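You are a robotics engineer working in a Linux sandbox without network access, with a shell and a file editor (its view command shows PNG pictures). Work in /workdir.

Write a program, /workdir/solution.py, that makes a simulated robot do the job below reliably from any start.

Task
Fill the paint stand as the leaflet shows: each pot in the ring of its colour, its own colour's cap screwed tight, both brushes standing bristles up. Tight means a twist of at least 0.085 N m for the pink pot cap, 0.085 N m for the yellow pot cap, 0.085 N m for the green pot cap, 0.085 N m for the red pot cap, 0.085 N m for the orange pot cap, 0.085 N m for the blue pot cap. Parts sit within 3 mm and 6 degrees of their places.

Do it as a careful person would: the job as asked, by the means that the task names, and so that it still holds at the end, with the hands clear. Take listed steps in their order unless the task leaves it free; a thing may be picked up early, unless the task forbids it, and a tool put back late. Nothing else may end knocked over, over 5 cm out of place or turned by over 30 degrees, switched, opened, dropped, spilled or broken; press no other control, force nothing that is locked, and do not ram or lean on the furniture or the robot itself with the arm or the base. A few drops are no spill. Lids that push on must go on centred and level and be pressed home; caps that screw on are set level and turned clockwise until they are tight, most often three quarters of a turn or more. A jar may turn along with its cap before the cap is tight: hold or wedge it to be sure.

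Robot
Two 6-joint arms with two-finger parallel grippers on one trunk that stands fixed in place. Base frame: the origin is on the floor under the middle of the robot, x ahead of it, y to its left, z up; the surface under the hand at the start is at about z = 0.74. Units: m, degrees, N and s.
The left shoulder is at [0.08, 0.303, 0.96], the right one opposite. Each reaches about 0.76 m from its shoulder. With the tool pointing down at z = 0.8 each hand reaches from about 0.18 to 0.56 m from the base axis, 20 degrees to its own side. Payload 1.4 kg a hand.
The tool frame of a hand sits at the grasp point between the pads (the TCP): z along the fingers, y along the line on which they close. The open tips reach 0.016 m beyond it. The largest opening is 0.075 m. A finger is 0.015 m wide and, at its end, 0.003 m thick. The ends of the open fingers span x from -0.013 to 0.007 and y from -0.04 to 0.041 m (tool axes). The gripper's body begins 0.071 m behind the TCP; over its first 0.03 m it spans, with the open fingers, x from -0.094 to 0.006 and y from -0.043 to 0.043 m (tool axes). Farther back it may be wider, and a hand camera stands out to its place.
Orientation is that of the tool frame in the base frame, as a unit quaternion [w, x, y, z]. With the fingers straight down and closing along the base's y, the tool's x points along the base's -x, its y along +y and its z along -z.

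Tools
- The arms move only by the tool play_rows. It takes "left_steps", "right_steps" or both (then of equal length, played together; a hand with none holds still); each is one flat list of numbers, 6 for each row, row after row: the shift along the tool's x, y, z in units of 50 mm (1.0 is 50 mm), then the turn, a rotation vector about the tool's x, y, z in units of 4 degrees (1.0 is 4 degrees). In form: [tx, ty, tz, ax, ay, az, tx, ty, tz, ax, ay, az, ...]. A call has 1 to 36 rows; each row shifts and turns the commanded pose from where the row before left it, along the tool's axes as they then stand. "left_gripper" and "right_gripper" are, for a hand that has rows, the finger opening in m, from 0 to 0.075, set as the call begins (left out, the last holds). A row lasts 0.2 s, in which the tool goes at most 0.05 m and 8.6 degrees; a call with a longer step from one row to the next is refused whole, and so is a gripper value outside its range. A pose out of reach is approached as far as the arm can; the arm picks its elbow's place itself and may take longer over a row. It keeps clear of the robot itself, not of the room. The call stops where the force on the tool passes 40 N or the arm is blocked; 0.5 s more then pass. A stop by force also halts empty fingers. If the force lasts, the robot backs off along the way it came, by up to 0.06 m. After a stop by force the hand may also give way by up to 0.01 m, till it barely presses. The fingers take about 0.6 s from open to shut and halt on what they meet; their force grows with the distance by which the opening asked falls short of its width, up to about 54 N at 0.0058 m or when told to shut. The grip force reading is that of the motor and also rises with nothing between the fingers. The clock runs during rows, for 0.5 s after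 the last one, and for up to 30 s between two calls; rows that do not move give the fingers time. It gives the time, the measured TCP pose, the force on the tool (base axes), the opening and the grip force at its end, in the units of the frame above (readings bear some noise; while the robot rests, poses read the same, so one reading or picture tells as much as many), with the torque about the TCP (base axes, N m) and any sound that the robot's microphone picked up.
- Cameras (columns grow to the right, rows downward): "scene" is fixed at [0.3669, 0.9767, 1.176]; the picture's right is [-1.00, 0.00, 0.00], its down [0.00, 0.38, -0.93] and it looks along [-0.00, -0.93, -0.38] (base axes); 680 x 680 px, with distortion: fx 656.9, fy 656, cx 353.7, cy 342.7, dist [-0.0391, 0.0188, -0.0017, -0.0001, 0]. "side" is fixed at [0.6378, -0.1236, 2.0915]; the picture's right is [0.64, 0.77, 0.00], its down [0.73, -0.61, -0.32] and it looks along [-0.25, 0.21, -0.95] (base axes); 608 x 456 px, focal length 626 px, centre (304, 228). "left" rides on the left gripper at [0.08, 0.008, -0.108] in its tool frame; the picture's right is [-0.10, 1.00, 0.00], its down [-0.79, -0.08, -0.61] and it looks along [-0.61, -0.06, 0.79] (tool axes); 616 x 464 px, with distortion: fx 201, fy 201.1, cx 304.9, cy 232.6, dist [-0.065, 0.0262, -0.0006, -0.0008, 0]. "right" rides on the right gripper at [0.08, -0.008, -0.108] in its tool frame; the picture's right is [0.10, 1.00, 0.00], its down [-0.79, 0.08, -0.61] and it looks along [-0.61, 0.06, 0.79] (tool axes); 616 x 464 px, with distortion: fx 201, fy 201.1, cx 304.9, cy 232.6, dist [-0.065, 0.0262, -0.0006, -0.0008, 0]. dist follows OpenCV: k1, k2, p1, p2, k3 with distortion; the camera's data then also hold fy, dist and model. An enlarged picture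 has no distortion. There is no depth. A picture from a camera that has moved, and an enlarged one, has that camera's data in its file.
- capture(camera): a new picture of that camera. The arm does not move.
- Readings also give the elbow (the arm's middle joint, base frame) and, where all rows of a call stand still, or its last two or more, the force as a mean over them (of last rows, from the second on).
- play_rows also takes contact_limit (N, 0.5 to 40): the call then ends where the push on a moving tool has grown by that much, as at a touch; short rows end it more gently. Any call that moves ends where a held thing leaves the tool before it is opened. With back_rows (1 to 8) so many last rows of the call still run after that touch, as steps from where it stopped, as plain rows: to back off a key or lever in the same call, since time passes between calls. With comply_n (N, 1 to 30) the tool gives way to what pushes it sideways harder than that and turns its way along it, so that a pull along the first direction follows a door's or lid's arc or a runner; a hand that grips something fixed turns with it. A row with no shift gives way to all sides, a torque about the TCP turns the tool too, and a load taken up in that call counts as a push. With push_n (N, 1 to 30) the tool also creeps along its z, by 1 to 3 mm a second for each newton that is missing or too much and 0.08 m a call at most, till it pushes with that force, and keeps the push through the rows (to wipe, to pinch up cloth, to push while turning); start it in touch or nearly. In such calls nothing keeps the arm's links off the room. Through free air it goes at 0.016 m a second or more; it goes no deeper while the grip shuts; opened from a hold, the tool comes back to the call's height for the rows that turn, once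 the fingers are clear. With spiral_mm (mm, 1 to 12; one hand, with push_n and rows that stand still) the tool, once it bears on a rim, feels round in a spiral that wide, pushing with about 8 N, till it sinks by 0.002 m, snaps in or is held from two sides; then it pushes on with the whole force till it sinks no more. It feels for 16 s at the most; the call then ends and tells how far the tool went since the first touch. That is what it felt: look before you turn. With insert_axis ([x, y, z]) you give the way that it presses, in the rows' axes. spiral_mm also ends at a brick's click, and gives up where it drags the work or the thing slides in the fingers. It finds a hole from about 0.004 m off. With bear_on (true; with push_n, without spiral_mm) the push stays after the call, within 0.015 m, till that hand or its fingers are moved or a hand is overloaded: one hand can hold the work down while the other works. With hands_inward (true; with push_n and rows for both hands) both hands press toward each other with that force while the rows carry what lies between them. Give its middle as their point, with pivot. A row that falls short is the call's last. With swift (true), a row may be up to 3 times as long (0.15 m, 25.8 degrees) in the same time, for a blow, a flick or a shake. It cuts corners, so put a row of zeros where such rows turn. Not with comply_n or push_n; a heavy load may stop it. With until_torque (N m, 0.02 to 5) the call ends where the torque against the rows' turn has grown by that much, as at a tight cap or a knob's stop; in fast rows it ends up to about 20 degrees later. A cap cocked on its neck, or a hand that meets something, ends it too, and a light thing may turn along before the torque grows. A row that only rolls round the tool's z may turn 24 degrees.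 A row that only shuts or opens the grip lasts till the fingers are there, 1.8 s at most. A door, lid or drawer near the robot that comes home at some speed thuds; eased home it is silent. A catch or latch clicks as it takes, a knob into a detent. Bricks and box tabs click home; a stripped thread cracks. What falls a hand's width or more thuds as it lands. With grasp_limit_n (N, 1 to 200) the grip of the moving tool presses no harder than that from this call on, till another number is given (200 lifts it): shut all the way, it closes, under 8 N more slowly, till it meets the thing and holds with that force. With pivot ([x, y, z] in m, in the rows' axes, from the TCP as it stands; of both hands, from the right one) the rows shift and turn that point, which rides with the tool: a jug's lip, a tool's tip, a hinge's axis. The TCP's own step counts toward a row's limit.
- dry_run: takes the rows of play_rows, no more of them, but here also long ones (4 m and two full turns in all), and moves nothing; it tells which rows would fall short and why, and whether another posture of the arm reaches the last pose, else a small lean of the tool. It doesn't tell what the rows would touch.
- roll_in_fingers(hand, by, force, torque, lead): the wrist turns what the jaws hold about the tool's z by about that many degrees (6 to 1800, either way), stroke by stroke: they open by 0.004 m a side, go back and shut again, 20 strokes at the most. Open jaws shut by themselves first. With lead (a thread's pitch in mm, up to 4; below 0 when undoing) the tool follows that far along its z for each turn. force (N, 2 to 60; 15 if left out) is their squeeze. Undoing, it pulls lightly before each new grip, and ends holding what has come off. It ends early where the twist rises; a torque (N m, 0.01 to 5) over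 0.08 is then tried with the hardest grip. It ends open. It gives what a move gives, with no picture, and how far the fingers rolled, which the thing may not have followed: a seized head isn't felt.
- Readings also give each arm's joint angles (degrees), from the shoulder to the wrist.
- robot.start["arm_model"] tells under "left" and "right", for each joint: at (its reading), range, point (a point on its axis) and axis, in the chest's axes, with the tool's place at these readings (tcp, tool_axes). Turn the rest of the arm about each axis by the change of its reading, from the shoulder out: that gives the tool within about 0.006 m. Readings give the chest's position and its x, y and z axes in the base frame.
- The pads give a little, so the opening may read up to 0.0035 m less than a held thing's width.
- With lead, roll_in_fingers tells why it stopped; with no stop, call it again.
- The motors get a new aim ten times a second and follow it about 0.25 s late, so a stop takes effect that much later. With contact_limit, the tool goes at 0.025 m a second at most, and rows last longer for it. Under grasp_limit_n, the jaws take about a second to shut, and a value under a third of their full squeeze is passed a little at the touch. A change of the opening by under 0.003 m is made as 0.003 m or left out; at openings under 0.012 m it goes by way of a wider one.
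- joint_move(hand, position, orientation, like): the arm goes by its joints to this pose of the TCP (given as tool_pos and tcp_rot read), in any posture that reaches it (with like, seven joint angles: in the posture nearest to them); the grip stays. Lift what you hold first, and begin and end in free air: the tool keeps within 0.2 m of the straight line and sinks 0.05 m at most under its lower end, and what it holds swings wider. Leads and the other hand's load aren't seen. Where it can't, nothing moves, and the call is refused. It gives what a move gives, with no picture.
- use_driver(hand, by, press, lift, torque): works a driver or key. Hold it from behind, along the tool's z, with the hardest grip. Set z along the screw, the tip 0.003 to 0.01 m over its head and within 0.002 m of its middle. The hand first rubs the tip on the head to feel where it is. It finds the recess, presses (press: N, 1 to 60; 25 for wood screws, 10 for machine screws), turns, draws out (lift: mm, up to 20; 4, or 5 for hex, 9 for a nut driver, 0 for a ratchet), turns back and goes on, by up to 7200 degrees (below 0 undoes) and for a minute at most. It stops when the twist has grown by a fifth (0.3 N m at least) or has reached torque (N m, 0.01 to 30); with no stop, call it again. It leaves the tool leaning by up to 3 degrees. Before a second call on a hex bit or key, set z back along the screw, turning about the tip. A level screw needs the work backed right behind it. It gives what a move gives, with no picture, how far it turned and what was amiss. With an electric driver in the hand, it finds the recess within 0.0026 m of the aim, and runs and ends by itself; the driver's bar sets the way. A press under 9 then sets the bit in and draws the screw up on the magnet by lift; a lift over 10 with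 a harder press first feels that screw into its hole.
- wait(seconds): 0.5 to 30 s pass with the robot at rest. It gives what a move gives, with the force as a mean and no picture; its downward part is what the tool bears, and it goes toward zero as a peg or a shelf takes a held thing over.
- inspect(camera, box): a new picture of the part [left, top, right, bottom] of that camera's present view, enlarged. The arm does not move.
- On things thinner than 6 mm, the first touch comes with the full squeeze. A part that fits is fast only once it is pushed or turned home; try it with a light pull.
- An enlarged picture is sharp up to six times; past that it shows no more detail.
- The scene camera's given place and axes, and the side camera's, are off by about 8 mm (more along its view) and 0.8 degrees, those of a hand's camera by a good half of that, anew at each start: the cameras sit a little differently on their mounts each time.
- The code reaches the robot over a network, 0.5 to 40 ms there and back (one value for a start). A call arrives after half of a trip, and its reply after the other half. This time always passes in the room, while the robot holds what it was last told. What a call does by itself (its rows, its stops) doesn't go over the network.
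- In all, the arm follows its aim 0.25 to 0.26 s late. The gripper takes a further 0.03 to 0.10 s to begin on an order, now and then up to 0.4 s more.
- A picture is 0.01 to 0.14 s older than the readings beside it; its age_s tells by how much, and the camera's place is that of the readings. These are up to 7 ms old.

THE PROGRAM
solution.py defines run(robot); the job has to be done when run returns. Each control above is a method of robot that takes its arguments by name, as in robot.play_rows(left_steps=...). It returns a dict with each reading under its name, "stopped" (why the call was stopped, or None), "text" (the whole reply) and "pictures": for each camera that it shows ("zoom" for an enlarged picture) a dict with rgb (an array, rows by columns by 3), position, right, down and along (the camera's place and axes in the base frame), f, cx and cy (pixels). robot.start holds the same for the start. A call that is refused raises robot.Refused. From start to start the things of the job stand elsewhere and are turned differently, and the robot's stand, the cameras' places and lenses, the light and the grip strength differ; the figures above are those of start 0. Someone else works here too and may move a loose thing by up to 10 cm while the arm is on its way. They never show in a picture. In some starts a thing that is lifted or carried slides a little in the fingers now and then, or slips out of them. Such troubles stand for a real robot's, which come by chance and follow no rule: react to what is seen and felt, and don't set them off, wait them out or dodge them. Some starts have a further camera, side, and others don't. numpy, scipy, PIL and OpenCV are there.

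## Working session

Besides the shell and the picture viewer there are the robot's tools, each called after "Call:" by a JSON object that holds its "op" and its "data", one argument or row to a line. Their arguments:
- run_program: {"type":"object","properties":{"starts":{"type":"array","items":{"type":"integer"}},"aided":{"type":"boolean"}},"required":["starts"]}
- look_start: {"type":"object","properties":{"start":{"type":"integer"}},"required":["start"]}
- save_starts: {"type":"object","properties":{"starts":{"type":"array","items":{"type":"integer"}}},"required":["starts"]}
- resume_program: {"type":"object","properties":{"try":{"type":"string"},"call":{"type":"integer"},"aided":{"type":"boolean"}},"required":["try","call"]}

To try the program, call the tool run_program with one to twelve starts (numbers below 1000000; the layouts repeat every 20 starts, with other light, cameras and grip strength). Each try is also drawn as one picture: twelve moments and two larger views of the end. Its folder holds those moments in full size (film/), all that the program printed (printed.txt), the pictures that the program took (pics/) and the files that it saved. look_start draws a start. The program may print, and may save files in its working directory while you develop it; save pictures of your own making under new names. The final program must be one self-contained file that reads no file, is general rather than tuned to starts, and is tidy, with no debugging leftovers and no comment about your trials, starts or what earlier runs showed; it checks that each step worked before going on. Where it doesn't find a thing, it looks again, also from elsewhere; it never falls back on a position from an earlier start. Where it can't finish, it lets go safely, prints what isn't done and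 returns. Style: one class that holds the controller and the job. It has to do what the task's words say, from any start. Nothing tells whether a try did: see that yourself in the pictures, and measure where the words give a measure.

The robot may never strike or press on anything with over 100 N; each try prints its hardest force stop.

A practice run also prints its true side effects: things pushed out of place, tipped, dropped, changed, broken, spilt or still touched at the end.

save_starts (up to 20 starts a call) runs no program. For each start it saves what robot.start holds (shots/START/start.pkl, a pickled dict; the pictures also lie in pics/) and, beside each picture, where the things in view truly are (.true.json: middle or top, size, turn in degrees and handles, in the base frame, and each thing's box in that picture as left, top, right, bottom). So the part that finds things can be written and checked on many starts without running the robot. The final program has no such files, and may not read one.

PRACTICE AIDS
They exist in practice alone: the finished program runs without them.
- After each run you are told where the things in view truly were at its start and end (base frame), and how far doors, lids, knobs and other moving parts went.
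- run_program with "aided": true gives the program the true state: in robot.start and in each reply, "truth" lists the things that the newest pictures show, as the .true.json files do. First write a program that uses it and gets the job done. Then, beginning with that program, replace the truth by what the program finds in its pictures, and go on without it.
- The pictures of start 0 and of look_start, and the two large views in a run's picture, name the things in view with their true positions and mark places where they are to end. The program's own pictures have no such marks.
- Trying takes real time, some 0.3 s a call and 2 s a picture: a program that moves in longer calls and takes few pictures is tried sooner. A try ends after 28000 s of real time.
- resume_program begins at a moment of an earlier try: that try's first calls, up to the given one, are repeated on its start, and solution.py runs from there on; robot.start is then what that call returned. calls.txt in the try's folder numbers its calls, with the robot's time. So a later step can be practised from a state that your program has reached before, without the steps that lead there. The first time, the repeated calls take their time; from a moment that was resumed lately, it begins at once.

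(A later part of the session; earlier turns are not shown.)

Call:
{"op": "resume_program", "data": {
  "try": "017_start0",
  "call": 224,
  "aided": true
}}

```text
start 0: the program crashed; ended at 404 s after 50 calls; force stops 0; side effects: pot cap green is still touched; picture: runs/024_start0/film.png
truly, at the start (base frame, m): paint stand middle [0.387, 0.136, 0.757], turned 97.0 degrees; pink paint pot middle [0.472, 0.471, 0.763], turned -38.0 degrees; yellow paint pot middle [0.312, 0.465, 0.763], turned -138.0 degrees; green paint pot middle [0.373, 0.372, 0.763], turned 10.0 degrees; red paint pot middle [0.476, 0.381, 0.763], turned -13.0 degrees; orange paint pot middle [0.316, 0.375, 0.763], turned -113.0 degrees; blue paint pot middle [0.413, 0.476, 0.763], turned -74.0 degrees; chubby brush middle [0.356, -0.199, 0.762], turned -92.0 degrees; chubby brush middle [0.355, -0.245, 0.762], turned -92.0 degrees; pink pot cap middle [0.294, -0.148, 0.751], turned -132.0 degrees; yellow pot cap middle [0.446, -0.153, 0.751], turned -52.0 degrees; green pot cap middle [0.356, -0.096, 0.751], turned -112.0 degrees; red pot cap middle [0.28, -0.094, 0.751], turned -152.0 degrees; orange pot cap middle [0.37, -0.15, 0.751], turned -92.0 degrees; blue pot cap middle [0.432, -0.098, 0.751], turned -72.0 degrees; cap tray middle [0.361, -0.164, 0.75], turned -92.0 degrees
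truly, at the end (base frame, m): paint stand middle [0.387, 0.136, 0.757], turned 96.0 degrees; pink paint pot middle [0.472, 0.471, 0.763], turned -38.0 degrees; yellow paint pot middle [0.354, 0.132, 0.779], turned -150.0 degrees; green paint pot middle [0.346, 0.196, 0.779], turned 102.0 degrees; red paint pot middle [0.476, 0.381, 0.763], turned -13.0 degrees; orange paint pot middle [0.316, 0.375, 0.763], turned -113.0 degrees; blue paint pot middle [0.413, 0.204, 0.779], turned -103.0 degrees; chubby brush middle [0.356, -0.199, 0.762], turned -92.0 degrees; chubby brush middle [0.355, -0.245, 0.762], turned -92.0 degrees; pink pot cap middle [0.294, -0.148, 0.751], turned -132.0 degrees; yellow pot cap middle [0.446, -0.153, 0.751], turned -52.0 degrees; green pot cap middle [0.346, 0.196, 0.794], turned 62.0 degrees; red pot cap middle [0.28, -0.094, 0.751], turned -152.0 degrees; orange pot cap middle [0.37, -0.15, 0.751], turned -92.0 degrees; blue pot cap middle [0.432, -0.098, 0.751], turned -72.0 degrees; pot tray middle [0.394, 0.423, 0.747], turned -88.0 degrees
 -40], 97.0, 0)
245 === press 25 -8 0 [ -4.6  -7.3 -14.1] F [ -4.2  -7.1 -23.5] T -0.05 Tread -0.01 w 0.0311 ([1, 0, -3], -152.0, 1) ([1, 0, -18], -112.0, 0)
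[[-40.     -40.     -40.     -40.     -40.    ]
 [  1.       1.       1.       1.       1.    ]
 [ -0.3109  -0.2651  -0.2044  -0.2385  -0.2152]
 [  0.11     0.11     0.19     0.18     0.17  ]] [1.96, 2.79, 23.72] 0.779 [0.387, 0.136, 0.757]
252   open [2.5 0.1 1.6] F [ 0.5  1.2 -2.2] T -0.032 Tread 0.0 w 0.0451 ([2, 0, -3], 159.0, 0) ([2, 0, -18], -161.0, 0) ([42, -59, -40], 97.0, 0)
255 === press 25 8 0 [ 2.   1.1 -5.2] F [  3.8   6.8 -24.4] T 0.025 Tread 0.0 w 0.0311 ([2, 1, -3], 159.0, 0) ([2, 1, -18], -161.0, 0)
[[-40.     -40.     -40.     -40.     -40.    ]
 [  1.       1.       1.       1.       1.    ]
 [ -0.2576  -0.2768  -0.2746  -0.2782  -0.2811]
 [  0.21     0.2      0.19     0.17     0.16  ]] [-5.42, -9.24, 24.78] 0.779 [0.387, 0.136, 0.757]
262   open [3.3 2.1 1.4] F [ 0.1  0.9 -1.9] T -0.162 Tread -0.01 w 0.0451 ([1, 1, -3], 110.0, 0) ([1, 1, -18], 151.0, 0) ([42, -59, -40], 96.0, 0)
265 === press 25 14 0 [ 2.5  2.5 -5.5] F [  6.8  11.7 -24. ] T 0.046 Tread -0.01 w 0.0311 ([1, 1, -3], 111.0, 0) ([1, 1, -18], 151.0, 0)
[[-40.     -40.     -40.     -40.     -40.    ]
 [  0.       1.       1.       1.       1.    ]
 [ -0.3223  -0.2889  -0.313   -0.3296  -0.3617]
 [  0.21     0.22     0.18     0.22     0.19  ]] [-7.72, -14.04, 24.54] 0.779 [0.387, 0.136, 0.757]
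272   open [ 2.1  2.4 -0.1] F [-0.2  0.  -0.5] T -0.152 Tread -0.04 w 0.0448 ([1, 1, -3], 62.0, 0) ([1, 1, -18], 102.0, 0) ([42, -59, -40], 96.0, 0)
Traceback (most recent call last):
  File "solution.py", line 633, in run
    ramp(j, h, [pressed(h, at(c, 30), held, F)], 5); st(j, h, held, f'=== press {f} {fl @ U:.0f} {lean}', n, pot); res = []
                ~~~~~~~^^^^^^^^^^^^^^^^^^^^^^^
  File "solution.py", line 610, in pressed
    return q + jac_at(h, q, held)[:3].T @ F / K
               ~~~~~~^^^^^^^^^^^^
  File "solution.py", line 608, in jac_at
    p, R, pts, ax = forward(h, q); return np.vstack([np.cross(ax, p + R @ held - pts).T, ax.T])
                    ~~~~~~~^^^^^^
  File "solution.py", line 87, in forward
    turret = rot_z(q[0])
                   ~^^^
TypeError: 'NoneType' object is not subscriptable
```

```bash
cd /workdir; head -12 runs/024*/printed.txt | cut -c1-220
```

```text
225 === press 0 0 0 [ -0.   -1.9 -12.8] F [-0.2 -0.4  1.5] T -0.078 Tread 0.02 w 0.0448 ([2, 1, -3], -104.0, 0) ([2, 1, -18], -84.0, 0)
[[-20.     -20.     -20.     -20.     -20.    ]
 [  0.       0.       0.       0.       0.    ]
 [ -0.1401  -0.1046  -0.1331  -0.1298  -0.0935]
 [  0.03     0.03     0.06     0.02     0.04  ]] [-1.13, -3.5, 0.49] 0.779 [0.387, 0.136, 0.757]
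232   open [  0.7  -5.2 -16.3] F [-0.9 -0.5  2.9] T -0.016 Tread 0.03 w 0.0448 ([2, 0, -3], -103.0, 0) ([2, 0, -18], -83.0, 0) ([42, -59, -40], 97.0, 0)
235 === press 25 0 0 [ -2.2  -3.9 -10. ] F [ -0.2  -0.1 -24.1] T -0.019 Tread 0.0 w 0.0311 ([1, 0, -3], -103.0, 0) ([1, 0, -18], -83.0, 0)
[[-27.     -34.     -40.     -40.     -40.    ]
 [  1.       1.       0.       0.       0.    ]
 [ -0.1661  -0.2066  -0.2125  -0.1909  -0.2108]
 [  0.13     0.13     0.16     0.17     0.16  ]] [-1.33, -2.45, 24.31] 0.779 [0.387, 0.136, 0.757]
242   open [ 2.6  0.6 -3. ] F [-0.7 -0.3  0.7] T -0.089 Tread 0.05 w 0.0451 ([1, 1, -3], -153.0, 0) ([1, 1, -18], -112.0, 0) ([42, -59, -40], 97.0, 0)
```

```bash
cd /workdir && ls -la . src tools exp
```

```text
.:
total 84
drwxr-xr-x 12 agent agent  4096 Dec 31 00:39 .
drwxr-xr-x 22 root  root   4096 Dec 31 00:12 ..
drwxr-xr-x  2 agent agent  4096 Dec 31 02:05 __pycache__
drwxr-xr-x  2 agent agent  4096 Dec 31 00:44 ck
drwxr-xr-x  2 agent agent  4096 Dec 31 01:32 exp
drwxr-xr-x  2 agent agent  4096 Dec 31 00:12 pics
drwxr-xr-x 26 agent agent  4096 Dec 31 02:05 runs
drwxr-xr-x 22 agent agent  4096 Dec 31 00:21 shots
-rw-r--r--  1 agent agent 30903 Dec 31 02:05 solution.py
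drwxr-xr-x  2 agent agent  4096 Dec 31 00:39 src
drwxr-xr-x  3 agent agent  4096 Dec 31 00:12 start0
drwxr-xr-x  3 agent agent  4096 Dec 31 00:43 tools
drwxr-xr-x  2 agent agent  4096 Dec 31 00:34 v

exp:
total 32
drwxr-xr-x  2 agent agent 4096 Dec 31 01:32 .
drwxr-xr-x 12 agent agent 4096 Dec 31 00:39 ..
-rw-r--r--  1 agent agent 2999 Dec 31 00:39 e1.py
-rw-r--r--  1 agent agent 2814 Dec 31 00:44 e2.py
-rw-r--r--  1 agent agent 1219 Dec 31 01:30 e3.py
-rw-r--r--  1 agent agent 3134 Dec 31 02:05 e4.py
-rw-r--r--  1 agent agent 1520 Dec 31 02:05 e4a.py
-rw-r--r--  1 agent agent 1614 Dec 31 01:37 h.py

src:
total 40
drwxr-xr-x  2 agent agent 4096 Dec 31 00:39 .
drwxr-xr-x 12 agent agent 4096 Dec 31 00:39 ..
-rw-r--r--  1 agent agent 6074 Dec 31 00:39 10_geometry.py
-rw-r--r--  1 agent agent 9852 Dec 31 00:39 20_vision.py
-rw-r--r--  1 agent agent 9396 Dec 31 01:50 40_control.py

tools:
total 72
drwxr-xr-x  3 agent agent  4096 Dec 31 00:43 .
drwxr-xr-x 12 agent agent  4096 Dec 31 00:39 ..
drwxr-xr-x  2 agent agent  4096 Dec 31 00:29 __pycache__
-rwxr-xr-x  1 agent agent   296 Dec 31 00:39 build.sh
-rw-r--r--  1 agent agent  2447 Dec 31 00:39 dev.py
-rw-r--r--  1 agent agent  1728 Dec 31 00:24 kin.py
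-rw-r--r--  1 agent agent  3662 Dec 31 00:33 lib0.py
-rw-r--r--  1 agent agent   659 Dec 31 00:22 mont.py
-rw-r--r--  1 agent agent 27769 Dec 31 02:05 sol.py
-rw-r--r--  1 agent agent  4660 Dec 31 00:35 vis0.py
-rw-r--r--  1 agent agent   411 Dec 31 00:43 vw.py
```

```bash
cd /workdir && cat src/10_geometry.py src/20_vision.py
```

```text
"""Fills the paint stand in the leaflet's order: six pots, six caps, two brushes."""
from types import SimpleNamespace

import cv2
import numpy as np
from scipy.ndimage import gaussian_filter1d
from scipy.optimize import least_squares
from scipy.spatial.transform import Rotation

DEG = np.pi / 180
MM = 0.001
UP = np.array([0.0, 0.0, 1.0])
HANDS = ("left", "right")

# The arms. Joints: base, shoulder, elbow, wrist pitch, wrist yaw, roll.
BASE = {"left": np.array([0.06, 0.3, 0.96]), "right": np.array([0.06, -0.3, 0.96])}
SHOULDER, UPPER_ARM, FOREARM, WRIST = 0.02, 0.264, np.array([0.245, 0.0, 0.06]), 0.074
WRIST_TO_TCP = np.array([-0.044, 0.0, -0.1663])
TOOL_DOWN = np.diag([-1.0, 1.0, -1.0])
JOINT_RANGE = np.array([[-148, 148], [-88, 118], [14, 175], [-88, 88], [-88, 88], [-118, 118]]) * DEG
JOINT_LAG = np.array([0.25, 0.55, 0.35, 0.25, 0.38, 0.28]) * DEG
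TIP_CORNER = np.array([0.005, 0.0015, 0.016])

# The stand, in its own frame: the origin is the middle of its top.
TABLE_Z, TRAY_Z, STAND_Z = 0.74, 0.745, 0.774
WELLS = {"green": (0.064, 0.034), "yellow": (0.0, 0.034), "pink": (-0.064, 0.034),
         "blue": (0.064, -0.034), "orange": (0.0, -0.034), "red": (-0.064, -0.034)}
BRUSH_HOLES = ((0.122, 0.034), (-0.122, 0.034))
RING_OUTER, RING_INNER = 24.55 * MM, 18.1 * MM
RING_HUE = {"pink": 47, "yellow": -87, "green": -162, "red": 10, "orange": -37, "blue": 114}


# ---------------------------------------------------------------- geometry

def rot_x(a):
    c, s = np.cos(a), np.sin(a)
    return np.array([[1, 0, 0], [0, c, -s], [0, s, c]])


def rot_y(a):
    c, s = np.cos(a), np.sin(a)
    return np.array([[c, 0, s], [0, 1, 0], [-s, 0, c]])


def rot_z(a):
    c, s = np.cos(a), np.sin(a)
    return np.array([[c, -s, 0], [s, c, 0], [0, 0, 1]])


def rot(vector):
    return cv2.Rodrigues(np.asarray(vector, float))[0]


def rotvec(matrix):
    return Rotation.from_matrix(matrix).as_rotvec()


def norm(v):
    return np.linalg.norm(v, axis=-1)


def unit(v):
    return v / (norm(v)[..., None] + 1e-12)


def wrap(angle):
    return (angle + np.pi) % (2 * np.pi) - np.pi


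def align(a, b):
    """The smallest rotation that takes the direction a to the direction b."""
    axis = np.cross(a, b)
    return rot(unit(axis) * np.arctan2(norm(axis), a @ b))


def tool(heading, tilt):
    """Fingers closing level, facing along heading, tilted forward from straight down."""
    return rot_z(heading) @ rot_y(-tilt) @ TOOL_DOWN


def bearing(hand, point):
    return np.arctan2(point[1] - BASE[hand][1], point[0] - BASE[hand][0])


def forward(hand, q):
    """The tool's place and axes, with a point on each joint's axis and that axis."""
    turret = rot_z(q[0])
    shoulder = BASE[hand] + turret[:, 0] * SHOULDER
    elbow = shoulder + (turret @ rot_y(q[1]))[:, 2] * UPPER_ARM
    knuckle = elbow + turret @ rot_y(q[1] + q[2] - np.pi / 2) @ FOREARM
    pitched = turret @ rot_y(q[1] + q[2] + q[3] - np.pi)
    wrist = knuckle - pitched[:, 2] * WRIST
    flange = pitched @ rot_x(q[4]) @ rot_z(q[5])
    points = np.array([BASE[hand], shoulder, elbow, knuckle, wrist, wrist])
    axes = np.array([UP, turret[:, 1], turret[:, 1], turret[:, 1], pitched[:, 0], flange[:, 2]])
    return wrist + flange @ WRIST_TO_TCP, flange @ TOOL_DOWN, points, axes


def jacobian(hand, q):
    p, _, points, axes = forward(hand, q)
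    return np.vstack([np.cross(axes, p - points).T, axes.T])


def inverse(hand, p, R, margin=0.0):
    """The joint angles for a tool pose, or None where the arm cannot take it."""
    flange = R @ TOOL_DOWN
    w = p - flange @ WRIST_TO_TCP - BASE[hand]
    turret = np.arctan2(w[1], w[0])
    n = rot_z(-turret) @ flange
    pitch = np.arctan2(n[0, 2], n[2, 2])
    out, up = np.hypot(w[0], w[1]) + WRIST * np.sin(pitch) - SHOULDER, w[2] + WRIST * np.cos(pitch)
    fore = np.hypot(FOREARM[0], FOREARM[2])
    cosine = (out ** 2 + up ** 2 - UPPER_ARM ** 2 - fore ** 2) / (2 * UPPER_ARM * fore)
    if abs(cosine) > 1:
        return None
    bend = np.arccos(cosine)
    shoulder = np.arctan2(out, up) - np.arctan2(fore * np.sin(bend), UPPER_ARM + fore * cosine)
    elbow = bend + np.arctan2(FOREARM[2], FOREARM[0])
    q = np.array([turret, shoulder, elbow, pitch + np.pi - shoulder - elbow,
                  -np.arcsin(np.clip(n[1, 2], -1, 1)), np.arctan2(n[1, 0], n[1, 1])])
    inside = (q > JOINT_RANGE[:, 0] + margin) & (q < JOINT_RANGE[:, 1] - margin)
    return q if inside.all() else None


def weight_torques(hand, q):
    """Roughly what the arm's weight asks of each joint, less its usual value (N m)."""
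    _, R, points, axes = forward(hand, q)
    centres = np.vstack([(points[1:4] + points[2:5]) / 2, points[4] + R[:, 2] * 0.06])
    moments = np.cross(centres[None] - points[:, None], -9.8 * UP) @ axes[:, :, None]
    masses = np.array([[0, 0, 0, 0], [1.2, 1, 0.45, 1], [0, 1, 0.45, 1], [0, 0, 0.45, 1],
                       [0, 0, 0, 1], [0, 0, 0, 0]])
    return (masses * moments[..., 0]).sum(1) - [0, 9.5, 5, 0.4, 0, 0]


def bent_pose(hand, q, errors):
    """Where the fingers truly are, given joint zeros, sag and a fixed offset of the hand."""
    p, R = forward(hand, q + errors[:6] + errors[6:12] * weight_torques(hand, q))[:2]
    return p + R @ errors[12:15], R @ rot(errors[15:18])


def read_pose(reply, hand):
    w, x, y, z = reply[hand + "_tcp_rot"]
    return np.array(reply[hand + "_tool_pos"], float), Rotation.from_quat([x, y, z, w]).as_matrix()


def read_joints(reply, hand):
    """The joint readings, sharpened by the finer reading of the tool's pose."""
    q = (np.array(reply[hand + "_joint angles"])[[0, 1, 3, 4, 5, 6]] - [0, 0, 0, 0, 90, 0]) * DEG
    q *= [-1, 1, 1, 1, 1, 1] if hand == "left" else [1, 1, 1, 1, -1, -1]
    (p, R), (p0, R0) = read_pose(reply, hand), forward(hand, q)[:2]
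    weights = np.repeat([1 / (0.08 * MM), 1 / (0.06 * DEG)], 3)
    rows = np.vstack([jacobian(hand, q) * weights[:, None], np.eye(6) / (0.035 * DEG)])
    misses = np.r_[np.r_[p - p0, rotvec(R @ R0.T)] * weights, np.zeros(6)]
    return q + np.linalg.lstsq(rows, misses, rcond=None)[0]


# ---------------------------------------------------------------- pictures

def make_view(picture, p, R):
    """A picture with its lens and the best known place and axes of its camera."""
    return SimpleNamespace(rgb=picture["rgb"].astype(np.float32), p=p, R=R,
                           f=np.array([picture["f"], picture.get("fy", picture["f"])]),
                           centre=np.array([picture["cx"], picture["cy"]]) - 0.5,
                           dist=np.array(picture.get("dist", np.zeros(5)))[:4])


def pixels(view, points):
    """Pixels of points that are given in the camera's frame."""
    depth = np.maximum(points[..., 2], 1e-3)
    x, y = np.clip(points[..., 0] / depth, -4, 4), np.clip(points[..., 1] / depth, -4, 4)
    k1, k2, p1, p2 = view.dist
    r2 = x * x + y * y
    gain = 1 + k1 * r2 + k2 * r2 * r2
    return np.stack([x * gain + 2 * p1 * x * y + p2 * (r2 + 2 * x * x),
                     y * gain + p1 * (r2 + 2 * y * y) + 2 * p2 * x * y], -1) * view.f + view.centre


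def project(view, points):
    return pixels(view, (points - view.p) @ view.R)


def sample(view, uv):
    """The colours at these pixels; black outside the picture."""
    grid = uv.astype(np.float32).reshape(-1, uv.shape[-2], 2)
    return cv2.remap(view.rgb, grid, None, cv2.INTER_LINEAR).reshape(*uv.shape[:-1], 3)


def chroma(rgb):
    """Red and blue over green, as logarithms: brightness drops out, a colour cast is a shift."""
    level = np.log(rgb + 8.0)
    return np.stack([level[..., 0] - level[..., 1], level[..., 2] - level[..., 1]], -1)


def wood_chroma(view):
    rgb = view.rgb[::4, ::4].reshape(-1, 3)
    tints, wood = chroma(rgb[(rgb[:, 1] > 60) & (rgb[:, 0] < 250)]), np.array([0.18, -0.29])
    for radius in (0.2, 0.12, 0.08):
        near = tints[norm(tints - wood) < radius]
        if len(near) > 100:
            wood = np.median(near, 0)
    return wood


def along_hue(tints, degrees):
    """How far tints go along a hue, and how far they lie beside it."""
    c, s = np.cos(degrees * DEG), np.sin(degrees * DEG)
    return tints @ [c, s], np.abs(tints @ [-s, c])


def circle(count):
    angles = np.arange(count) * 2 * np.pi / count
    return np.stack([np.cos(angles), np.sin(angles), np.zeros(count)], 1)


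def find_edges(view, uv, normals, reach, gap, fits):
    """Looks along each normal for the sharpest step whose two sides pass fits(before, after).

    reach and gap are in pixels. Gives each step's distance from uv, NaN where there is none."""
    count, index = len(uv), np.arange(61)[None]
    half = np.broadcast_to(reach + gap, count)[:, None]
    spacing = half / 30
    colours = sample(view, uv[:, None] + ((index - 30) * spacing)[..., None] * normals[:, None])
    side = np.maximum(np.round(np.broadcast_to(gap, count)[:, None] / spacing).astype(int), 1)
    rows = np.arange(count)[:, None]
    before, after = colours[rows, np.clip(index - side, 0, 60)], colours[rows, np.clip(index + side, 0, 60)]
    valid = fits(before, after) & (index >= side) & (index <= 60 - side)
    valid &= (before.max(-1) > 0) & (after.max(-1) > 0)
    strength = norm(gaussian_filter1d(colours, 1.5, axis=1, order=1)) * valid
    best = strength.argmax(1)[:, None]
    a, b = before[rows, best], after[rows, best]
    share = ((colours - b) * (a - b)).sum(-1) / (((a - b) ** 2).sum(-1) + 1)
    offset = best - side - 30.5 + (share * (np.abs(index - best) <= side)).sum(1, keepdims=True)
    return np.where(strength.max(1) > 0, (offset * spacing)[:, 0], np.nan)


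def outline_normals(view, points, tangents, outward):
    """Pixels of outline points (camera frame), their outward normals and the pixels per metre."""
    uv = pixels(view, points)
    along = pixels(view, points + 1e-4 * tangents) - uv
    normals = unit(np.stack([along[:, 1], -along[:, 0]], 1))
    scale = (normals * (pixels(view, points + 1e-4 * outward) - uv)).sum(1) / 1e-4
    return uv, normals * np.sign(scale)[:, None], np.abs(scale)


def ring_mask(rgb, wood, colour):
    along, beside = along_hue(chroma(rgb) - wood, RING_HUE[colour])
    return (along > (0.45 if colour == "blue" else 0.28)) & (beside < 0.45 * along) & (rgb.max(-1) > 45)


def ring_scores(rgb, wood, colour, step):
    """For a picture of the stand's plane: how much each place looks like that ring's middle."""
    size = int(0.03 / step)
    radius = np.hypot(*np.mgrid[-size:size + 1, -size:size + 1]) * step
    band = (radius > RING_INNER) & (radius < RING_OUTER)
    rest = (radius < RING_INNER - 3 * MM) | ((radius > RING_OUTER + 2 * MM) & (radius < 0.03))
    kernel = (band / band.sum() - rest / rest.sum()).astype(np.float32)
    mask = ring_mask(rgb, wood, colour).astype(np.float32)
    return cv2.filter2D(mask, -1, kernel, borderType=cv2.BORDER_CONSTANT)


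def spot_stand(view):
    """The stand's rough place (x, y, turn) and how well its rings match, from any view."""
    step = 2.5 * MM
    xs, ys = np.arange(0.15, 0.85, step), np.arange(-0.4, 0.45, step)
    grid = np.stack([*np.meshgrid(xs, ys), np.full((len(ys), len(xs)), STAND_Z)], -1)
    rgb, wood = sample(view, project(view, grid)), wood_chroma(view)
    scores = {colour: cv2.dilate(np.maximum(ring_scores(rgb, wood, colour, step), 0), np.ones((5, 5)))
              for colour in WELLS}
    best = (0.0, None)
    for turn in np.arange(0, 360, 4) * DEG:
        total = 0
        for colour, well in WELLS.items():
            shift = np.c_[np.eye(2), -rot_z(turn)[:2, :2] @ well / step]
            total = total + cv2.warpAffine(scores[colour], shift, (len(xs), len(ys)))
        total = cv2.GaussianBlur(total, (0, 0), 1.5)
        row, column = np.unravel_index(total.argmax(), total.shape)
        if total[row, column] > best[0]:
            best = (total[row, column], np.array([xs[column], ys[row], turn]))
    return best


def match_rings(view, R, t, wood):
    """Shifts the stand's pose in the camera's frame till the rings lie on their colours."""
    step = 2 * MM
    x, y = np.meshgrid(np.arange(-70, 71) * step, np.arange(-55, 56) * step)
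    grid = np.stack([x, y, 0 * x], -1)
    uv = pixels(view, grid @ R.T + t)
    rgb, model, seen = sample(view, uv), [], []
    for colour, (wx, wy) in WELLS.items():
        scores = ring_scores(rgb, wood, colour, step) * (np.hypot(x - wx, y - wy) < 0.035)
        peak = np.unravel_index(scores.argmax(), scores.shape)
        if scores[peak] > 0.25:
            model.append([wx, wy, 0])
            seen.append(uv[peak])
    if len(model) < 2:
        return R, t

    def misses(d):
        off = pixels(view, model @ (rot(d[:3]) @ R).T + t + d[3:]) - seen
        return np.r_[off.ravel() * 150 / view.f[0], d[:3] / 0.04, d[3:] / 0.01]

    d = least_squares(misses, np.zeros(6), loss="soft_l1").x
    return rot(d[:3]) @ R, t + d[3:]


def ring_edges(view, R, t, reach, wood):
    """Points of the rings' edges: in the stand's frame, in the picture, and their normals."""
    spokes, found = circle(48), []
    for colour, well in WELLS.items():
        def fits(ring, beyond):
            return (ring_mask(ring, wood, colour) & (norm(chroma(beyond) - wood) < 0.27)
                    & (beyond.sum(-1) > 0.8 * ring.sum(-1)) & (beyond.min(-1) > 25))

        for radius, sign, gap in ((RING_OUTER, 1, 2 * MM), (RING_INNER, -1, MM)):
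            model = np.r_[well, 0] + radius * spokes
            points = model @ R.T + t
            uv, normals, scale = outline_normals(view, points, np.cross(UP, spokes) @ R.T, sign * spokes @ R.T)
            offset = find_edges(view, uv, normals, np.clip(reach * scale, 2, 40), np.clip(gap * scale, 1.2, 4), fits)
            keep = ~np.isnan(offset) & (points[:, 2] > 0.02) & (scale > 330)
            found.append(np.c_[model, uv + (offset[:, None] + 0.35) * normals, normals][keep])
    return np.vstack(found)


def fit_stand(view, place, axes, rough):
    """The stand's pose in the camera's frame, with the fit's information matrix, or None."""
    R, t, wood = view.R.T @ axes, view.R.T @ (place - view.p), wood_chroma(view)
    if rough:
        R, t = match_rings(view, R, t, wood)
    for reach, scale in ((4 * MM, 2.0), (2 * MM, 1.0), (MM, 0.5)):
        edges = ring_edges(view, R, t, reach, wood)
        if len(edges) < 40:
            return None

        def misses(d):
            off = pixels(view, edges[:, :3] @ (rot(d[:3]) @ R).T + t + d[3:]) - edges[:, 3:5]
            return np.r_[(off * edges[:, 5:]).sum(1), d[:3] / 0.05, d[3:] / 0.02]

        fit = least_squares(misses, np.zeros(6), loss="cauchy", f_scale=scale, x_scale=[1, 1, 1, 0.1, 0.1, 0.1])
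        R, t = rot(fit.x[:3]) @ R, t + fit.x[3:]
    good = np.abs(fit.fun[:-6]) < 0.8
    if good.sum() < 40 or good.mean() < 0.55:
        return None
    return R, t, fit.jac.T @ fit.jac


def find_tip(view, guess, ahead):
    """The pixel of a fingertip's end near the guess; ahead is the way that the finger points."""
    size = int(view.f[0] * 0.1)
    across = np.array([-ahead[1], ahead[0]])
    a, b = np.mgrid[-size:size + 1, -size:size + 1]
    rgb = cv2.GaussianBlur(sample(view, guess - a[..., None] * ahead + b[..., None] * across), (0, 0), 0.8)
    level = rgb.max(-1)
    dark = np.percentile(level[-size // 3:], 10)
    light = np.percentile(level[:size], 70)
    mask = cv2.morphologyEx((level < dark + 0.4 * (light - dark)).astype(np.uint8), cv2.MORPH_OPEN, np.ones((5, 5)))
    labels = cv2.connectedComponents(mask)[1]
    if light < 2 * dark or not labels[-1].any():
        return None
    finger = labels == np.bincount(labels[-1][labels[-1] > 0]).argmax()
    top, millimetre = finger.any(1).argmax(), view.f[0] / 145
    columns = np.nonzero(finger[top + 1:top + int(1.5 * millimetre)])[1]
    if top == 0 or not len(columns) or np.ptp(columns) > 6 * millimetre:
        return None
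    return guess + (size - top + 0.5) * ahead + (columns.mean() - size) * across
```

```bash
cd /workdir && cat src/40_control.py tools/dev.py tools/build.sh exp/h.py
```

```text
class Setback(Exception):
    """A step did not work and has to be tried again."""


class PaintStandJob:
    """The controller of both arms and the job that it does."""

    def __init__(self, robot):
        self.robot = robot
        self.now = robot.start
        self.aim, self.mount, self.lens = {}, {}, {}
        for hand in HANDS:
            p, R = self.aim[hand] = read_pose(robot.start, hand)
            picture = robot.start["pictures"][hand]
            axes = Rotation.from_matrix(np.c_[picture["right"], picture["down"], picture["along"]]).as_matrix()
            self.mount[hand] = (R.T @ (picture["position"] - p), R.T @ axes)
            self.lens[hand] = make_view(picture, None, None)
        # What is learnt from the rings: 18 errors of each arm, then the stand's x, y and turn.
        arm = np.r_[[0.5 * DEG] + [1.5 * DEG] * 5, [0, 0.1 * DEG, 0.3 * DEG, 0.3 * DEG, 0.3 * DEG, 0],
                    [4 * MM] * 3, DEG, DEG, 2 * DEG]
        self.state = np.zeros(39)
        self.doubt = np.diag(np.r_[arm, arm, 0.05, 0.05, 0.3] ** 2)

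    # ------------------------------------------------------------ where things are

    def errors(self, hand, state=None):
        first = 18 * HANDS.index(hand)
        return (self.state if state is None else state)[first:first + 18]

    def joints(self, hand):
        return read_joints(self.now, hand)

    def pose(self, hand):
        """The true place and axes of the fingers."""
        return bent_pose(hand, self.joints(hand), self.errors(hand))

    def joints_for(self, hand, p, R, margin=1.5 * DEG):
        """The joint readings at which the fingers truly take this pose, or None."""
        read_p, read_R = p, R
        for _ in range(4):
            q = inverse(hand, read_p, read_R, -10 * DEG)
            if q is None:
                read_p = read_p + 0.01 * unit(BASE[hand] - read_p)
                continue
            true_p, true_R = bent_pose(hand, q, self.errors(hand))
            read_p, read_R = read_p + p - true_p, R @ true_R.T @ read_R
        return None if q is None else inverse(hand, read_p, read_R, margin)

    def stand(self, state=None):
        x, y, turn = (self.state if state is None else state)[36:]
        return np.array([x, y, STAND_Z]), rot_z(turn)

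    def on_stand(self, spot, height=0.0):
        place, axes = self.stand()
        return place + axes @ np.r_[spot, height]

    # ------------------------------------------------------------ moving

    def play(self, hand, path, **options):
        """Plays joint positions, one a row, and keeps track of the commanded pose."""
        (p, R), rows, aims = self.aim[hand], [], []
        for q in path:
            next_p, next_R = forward(hand, q)[:2]
            parts = int(max(norm(next_p - p) / 0.045, norm(rotvec(R.T @ next_R)) / (8 * DEG))) + 1
            for left in range(parts, 0, -1):
                shift = np.round(R.T @ (next_p - p) / left, 4)
                turn = np.round(rotvec(R.T @ next_R) / DEG / left, 2)
                p, R = p + R @ shift, R @ rot(turn * DEG)
                rows.append(np.r_[shift / 0.05, turn / 4])
                aims.append((p, R))
        for first in range(0, len(rows), 36):
            self.now = self.robot.play_rows(**{hand + "_steps": np.ravel(rows[first:first + 36]).tolist()}, **options)
            self.aim[hand] = aims[:first + 36][-1]
            if self.now["stopped"]:
                self.aim[hand] = read_pose(self.now, hand)
                return False
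        return True

    def aimed_joints(self, hand):
        q = inverse(hand, *self.aim[hand], -10 * DEG)
        return self.joints(hand) if q is None else q

    def line(self, hand, p, R, speed):
        """Joint positions along the straight way from here to a true pose."""
        start_p, start_R = self.pose(hand)
        turn = rotvec(R @ start_R.T)
        count = int(np.ceil(max(norm(p - start_p) / (0.2 * speed), norm(turn) / (6 * DEG), 1)))
        path = [self.joints_for(hand, start_p + (p - start_p) * s, rot(turn * s) @ start_R)
                for s in np.arange(1, count + 1) / count]
        return None if any(q is None for q in path) else path

    def follow(self, hand, path, rest=1, **options):
        """Follows joint positions, leading each moving joint by what friction holds it back."""
        here = self.joints(hand)
        lead, led = np.clip(self.aimed_joints(hand) - here, -JOINT_LAG, JOINT_LAG), []
        for q in path:
            moving = np.abs(q - here) > 0.08 * DEG
            lead = np.where(moving, np.sign(q - here) * JOINT_LAG, lead * 0.5)
            here = np.where(moving, q, here)
            led.append(q + lead)
        return self.play(hand, led + led[-1:] * rest, **options)

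    def move(self, hand, p, R, speed=0.15, **options):
        path = self.line(hand, p, R, speed)
        if path is None:
            raise Setback(f"the {hand} hand cannot reach {np.round(p, 3)}")
        return self.follow(hand, path, **options)

    def grip(self, hand, opening, force=200, rows=5):
        self.now = self.robot.play_rows(**{hand + "_steps": [0.0] * 6 * rows, hand + "_gripper": opening},
                                        grasp_limit_n=force)
        return self.now[hand + "_width"]

    # ------------------------------------------------------------ looking

    def camera(self, hand):
        (p, R), (offset, axes) = self.pose(hand), self.mount[hand]
        return p + R @ offset, R @ axes

    def look(self, hand, points=None, margin=12):
        """A picture from a hand's camera, enlarged round these points if some are given."""
        p, R = self.camera(hand)
        if points is None:
            return make_view(self.robot.capture(camera=hand)["pictures"][hand], p, R)
        size = np.array(self.lens[hand].rgb.shape[1::-1])
        uv = np.clip(pixels(self.lens[hand], (np.array(points) - p) @ R), 0, size)
        share = np.clip(((np.ptp(uv, axis=0) + 2 * margin) / size).max(), 1 / 5.5, 0.7)
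        corner = np.clip((uv.min(0) + uv.max(0) - share * size) / 2, 0, size * (1 - share))
        box = [int(v) for v in np.r_[corner, corner + share * size]]
        return make_view(self.robot.inspect(camera=hand, box=box)["pictures"]["zoom"], p, R)

    def find_fingertips(self, hand):
        """Finds where the camera truly sits, from the fingertips at several openings."""
        tips = []
        for opening in (0.075, 0.055, 0.035, 0.02):
            width = self.grip(hand, opening, rows=3)
            p, R = self.pose(hand)
            corners = [TIP_CORNER * [1, side, 1] + [0, side * width / 2, 0] for side in (-1, 1)]
            view = self.look(hand, [p + R @ corner for corner in corners], 22)
            for corner in corners:
                guess, behind = project(view, p + np.array([corner, corner - [0, 0, 0.01]]) @ R.T)
                found = find_tip(view, guess, unit(guess - behind))
                if found is not None:
                    tips.append((view, corner, found))
        offset, axes = self.mount[hand]

        def misses(shift):
            return np.ravel([(pixels(view, (corner - offset - shift) @ axes) - found) * 145 / view.f[0]
                             for view, corner, found in tips])

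        if len(tips) < 5:
            return False
        fit = least_squares(misses, np.zeros(3), loss="cauchy", f_scale=0.2, x_scale=MM)
        print("TIPS", hand, fit.x * 1e3, np.round(fit.fun, 2))  #DBG
        if np.sum(norm(fit.fun.reshape(-1, 2)) < 0.5) < 5 or norm(fit.x) > 0.018:
            return False
        self.mount[hand] = (offset + fit.x, axes)
        return True

    def learn(self, hand, view, rough=False):
        """Fits the rings in a view and refines the arm's errors and the stand's place."""
        fit = fit_stand(view, *self.stand(), rough)
        if fit is None:
            return None
        seen_R, seen_t, information = fit
        q, (offset, axes) = self.joints(hand), self.mount[hand]

        def misses(state):
            (p, R), (place, turn) = bent_pose(hand, q, self.errors(hand, state)), self.stand(state)
            return np.r_[rotvec((R @ axes).T @ turn @ seen_R.T), (R @ axes).T @ (place - p - R @ offset) - seen_t]

        before = state = self.state
        for _ in range(2):
            miss = misses(state)
            slopes = np.array([(misses(state + 1e-6 * e) - miss) / 1e-6 for e in np.eye(39)]).T
            first = 18 * HANDS.index(hand)
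            slack = np.c_[slopes[:, first:first + 6] * 0.07 * DEG, slopes[:, first + 12:first + 15] * 0.3 * MM]
            spread = slopes @ self.doubt @ slopes.T + slack @ slack.T + 4 * np.linalg.inv(information)
            gain = self.doubt @ slopes.T @ np.linalg.inv(spread)
            surprise = miss + slopes @ (before - state)
            state = before - gain @ surprise
        print("LEARN", hand, np.round(surprise[:3] / DEG, 2), np.round(surprise[3:] / MM, 1), round(surprise @ np.linalg.solve(spread, surprise), 1), np.round(state[36:] * [1, 1, 1 / DEG], 4))  #DBG
        self.state, self.doubt = state, self.doubt - gain @ slopes @ self.doubt
        view.p, view.R = self.camera(hand)
        return view.p + view.R @ seen_t, view.R @ seen_R

    def look_at_stand(self, hand, rough=False):
        corners = [self.on_stand((x, y)) for x in (-0.09, 0.09) for y in (-0.06, 0.06)]
        return self.learn(hand, self.look(hand, corners), rough)

# ---- dev harness
import pickle, os, time, sys
np.set_printoptions(precision=4, suppress=True, linewidth=170)
class Spy:
    def __init__(s, robot):
        s.r = robot; s.start = robot.start; s.Refused = robot.Refused; s.n = 0; s.truth = {}; s.log = []
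        s.note(robot.start)
    def note(s, r):
        for t in r.get('truth') or []:
            n = t['name']
            if 'brush' in n: n = 'brush%d' % sum(1 for u in r['truth'][:r['truth'].index(t)] if 'brush' in u['name'])
            s.truth[n] = t
    def __getattr__(s, k):
        def f(**a):
            r = getattr(s.r, k)(**a)
            if k != 'dry_run': s.n += 1
            s.note(r); s.log.append((s.n, k, a, {x: y for x, y in r.items() if x != 'pictures'}))
            if r.get('stopped'): print('STOP', s.n, k, r['stopped'])
            if k == 'play_rows':
                extra = [l for l in r['text'].split('\n') if l.split(':')[0] not in r or 'sound' in l or 'heard' in l]
                if extra: print('NOTE', s.n, extra)
            return r
        return f
def keep(job, name):
    os.makedirs('/workdir/ck', exist_ok=True)
    d = {k: v for k, v in job.__dict__.items() if k not in ('robot',) and not callable(v)}
    pickle.dump((d, job.robot.n, job.robot.truth), open(f'ck_{name}.pkl', 'wb')); print('CHECKPOINT', name, job.robot.n)
def restore(robot, path, cls=None):
    job = object.__new__(cls or PaintStandJob); d, n, truth = pickle.load(open(path, 'rb'))
    job.__dict__.update(d); job.robot = Spy(robot); job.robot.n = n; job.robot.truth = {**truth, **job.robot.truth}; return job
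def record(job):
    look = job.look; os.makedirs('views', exist_ok=True)
    def f(hand, *a, **k):
        v = look(hand, *a, **k); d = dict(v.__dict__); d['rgb'] = d['rgb'].astype('u1')
        fr = sys._getframe(1)
        pickle.dump(dict(view=d, hand=hand, pose=job.pose(hand), stand=job.stand(), width=job.now[hand + '_width'], by=fr.f_code.co_name, tag=getattr(job, 'tag', None), truth=dict(job.robot.truth)), open('views/%04d.pkl' % job.robot.n, 'wb'))
        v.n = job.robot.n
        return v
    job.look = f
def show(job, hand, *names):
    r = job.now; p, R = job.pose(hand)
    print(job.robot.n, 'p', p, 'F', r.get(hand + '_mean force', r[hand + '_contact_force']), 'T', r[hand + '_torque'], 'w', r[hand + '_width'], r[hand + '_finger_force'], *[(job.robot.truth[n]['centre'], job.robot.truth[n]['yaw'], job.robot.truth[n]['tilt']) for n in names])
#!/bin/sh
# build.sh [exp.py]: dev build; without argument the final build
cd /workdir
if [ -n "$1" ]; then cat src/[0-8]*.py tools/dev.py "$1" > solution.py
else cat src/[0-9]*.py | grep -v '#DBG' > solution.py; fi
cat src/[0-8]*.py tools/dev.py > tools/sol.py
python3 -m py_compile solution.py
K = np.array([80, 80, 80, 10, 10, 10.])
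PAD = np.array([-.001, 0, .011])
def zoom(j, cam, P, size):
    c = j.scene[cam]; X = np.array(P) - c['position']; u = c['f'] * np.array([X @ c['right'], X @ c['down']]) / (X @ c['along']) + [c['cx'], c['cy']]
    return j.robot.inspect(camera=cam, box=[int(v) for v in (*(u - size), *(u + size))])
def dither(j, h, q):
    s = np.array([1, -1, 1, -1, 1, 1]) * DEG
    j.play(h, [q + s * A * (-1) ** i for i, A in enumerate(np.arange(1.2, 0, -.1))] + [q])
def jac_at(h, q, held):
    p, R, pts, ax = forward(h, q); return np.vstack([np.cross(ax, p + R @ held - pts).T, ax.T])
def pressed(h, q, held, F):
    return q + jac_at(h, q, held)[:3].T @ F / K
def wrench(j, h, held):
    q = j.joints(h); A = jac_at(h, q, held).T * [1, 1, 1, .003, .003, .03] / (K * JOINT_LAG)[:, None]; b = (j.aimed_joints(h) - q) / JOINT_LAG
    return np.linalg.solve(A.T @ A + np.eye(6) / 100, A.T @ b) * [1, 1, 1, .003, .003, .03]
def ramp(j, h, qs, n=3, rest=1):
    path = []; a = j.aimed_joints(h)
    for q in qs:
        m = max(n, int(np.abs(q - a).max() / DEG / 2.5) + 1) if q is qs[0] else 1
        path += [a + (q - a) * (i + 1) / m for i in range(m)]; a = q
    return j.play(h, path + [a] * rest)
def st(j, h, held, tag, *names):
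    p, R = j.pose(h); W = wrench(j, h, held); T = j.robot.truth
    print(j.robot.n, tag, np.round((p + R @ held - j.ref) * 1e3, 1), 'F', np.round(W[:3], 1), 'T', np.round(W[5], 3), 'Tread', j.now[h + '_torque'][2], 'w', j.now[h + '_width'], *[(np.round((T[n]['centre'] - j.ref) * 1e3).astype(int).tolist(), T[n]['yaw'], T[n]['tilt']) for n in names])
```

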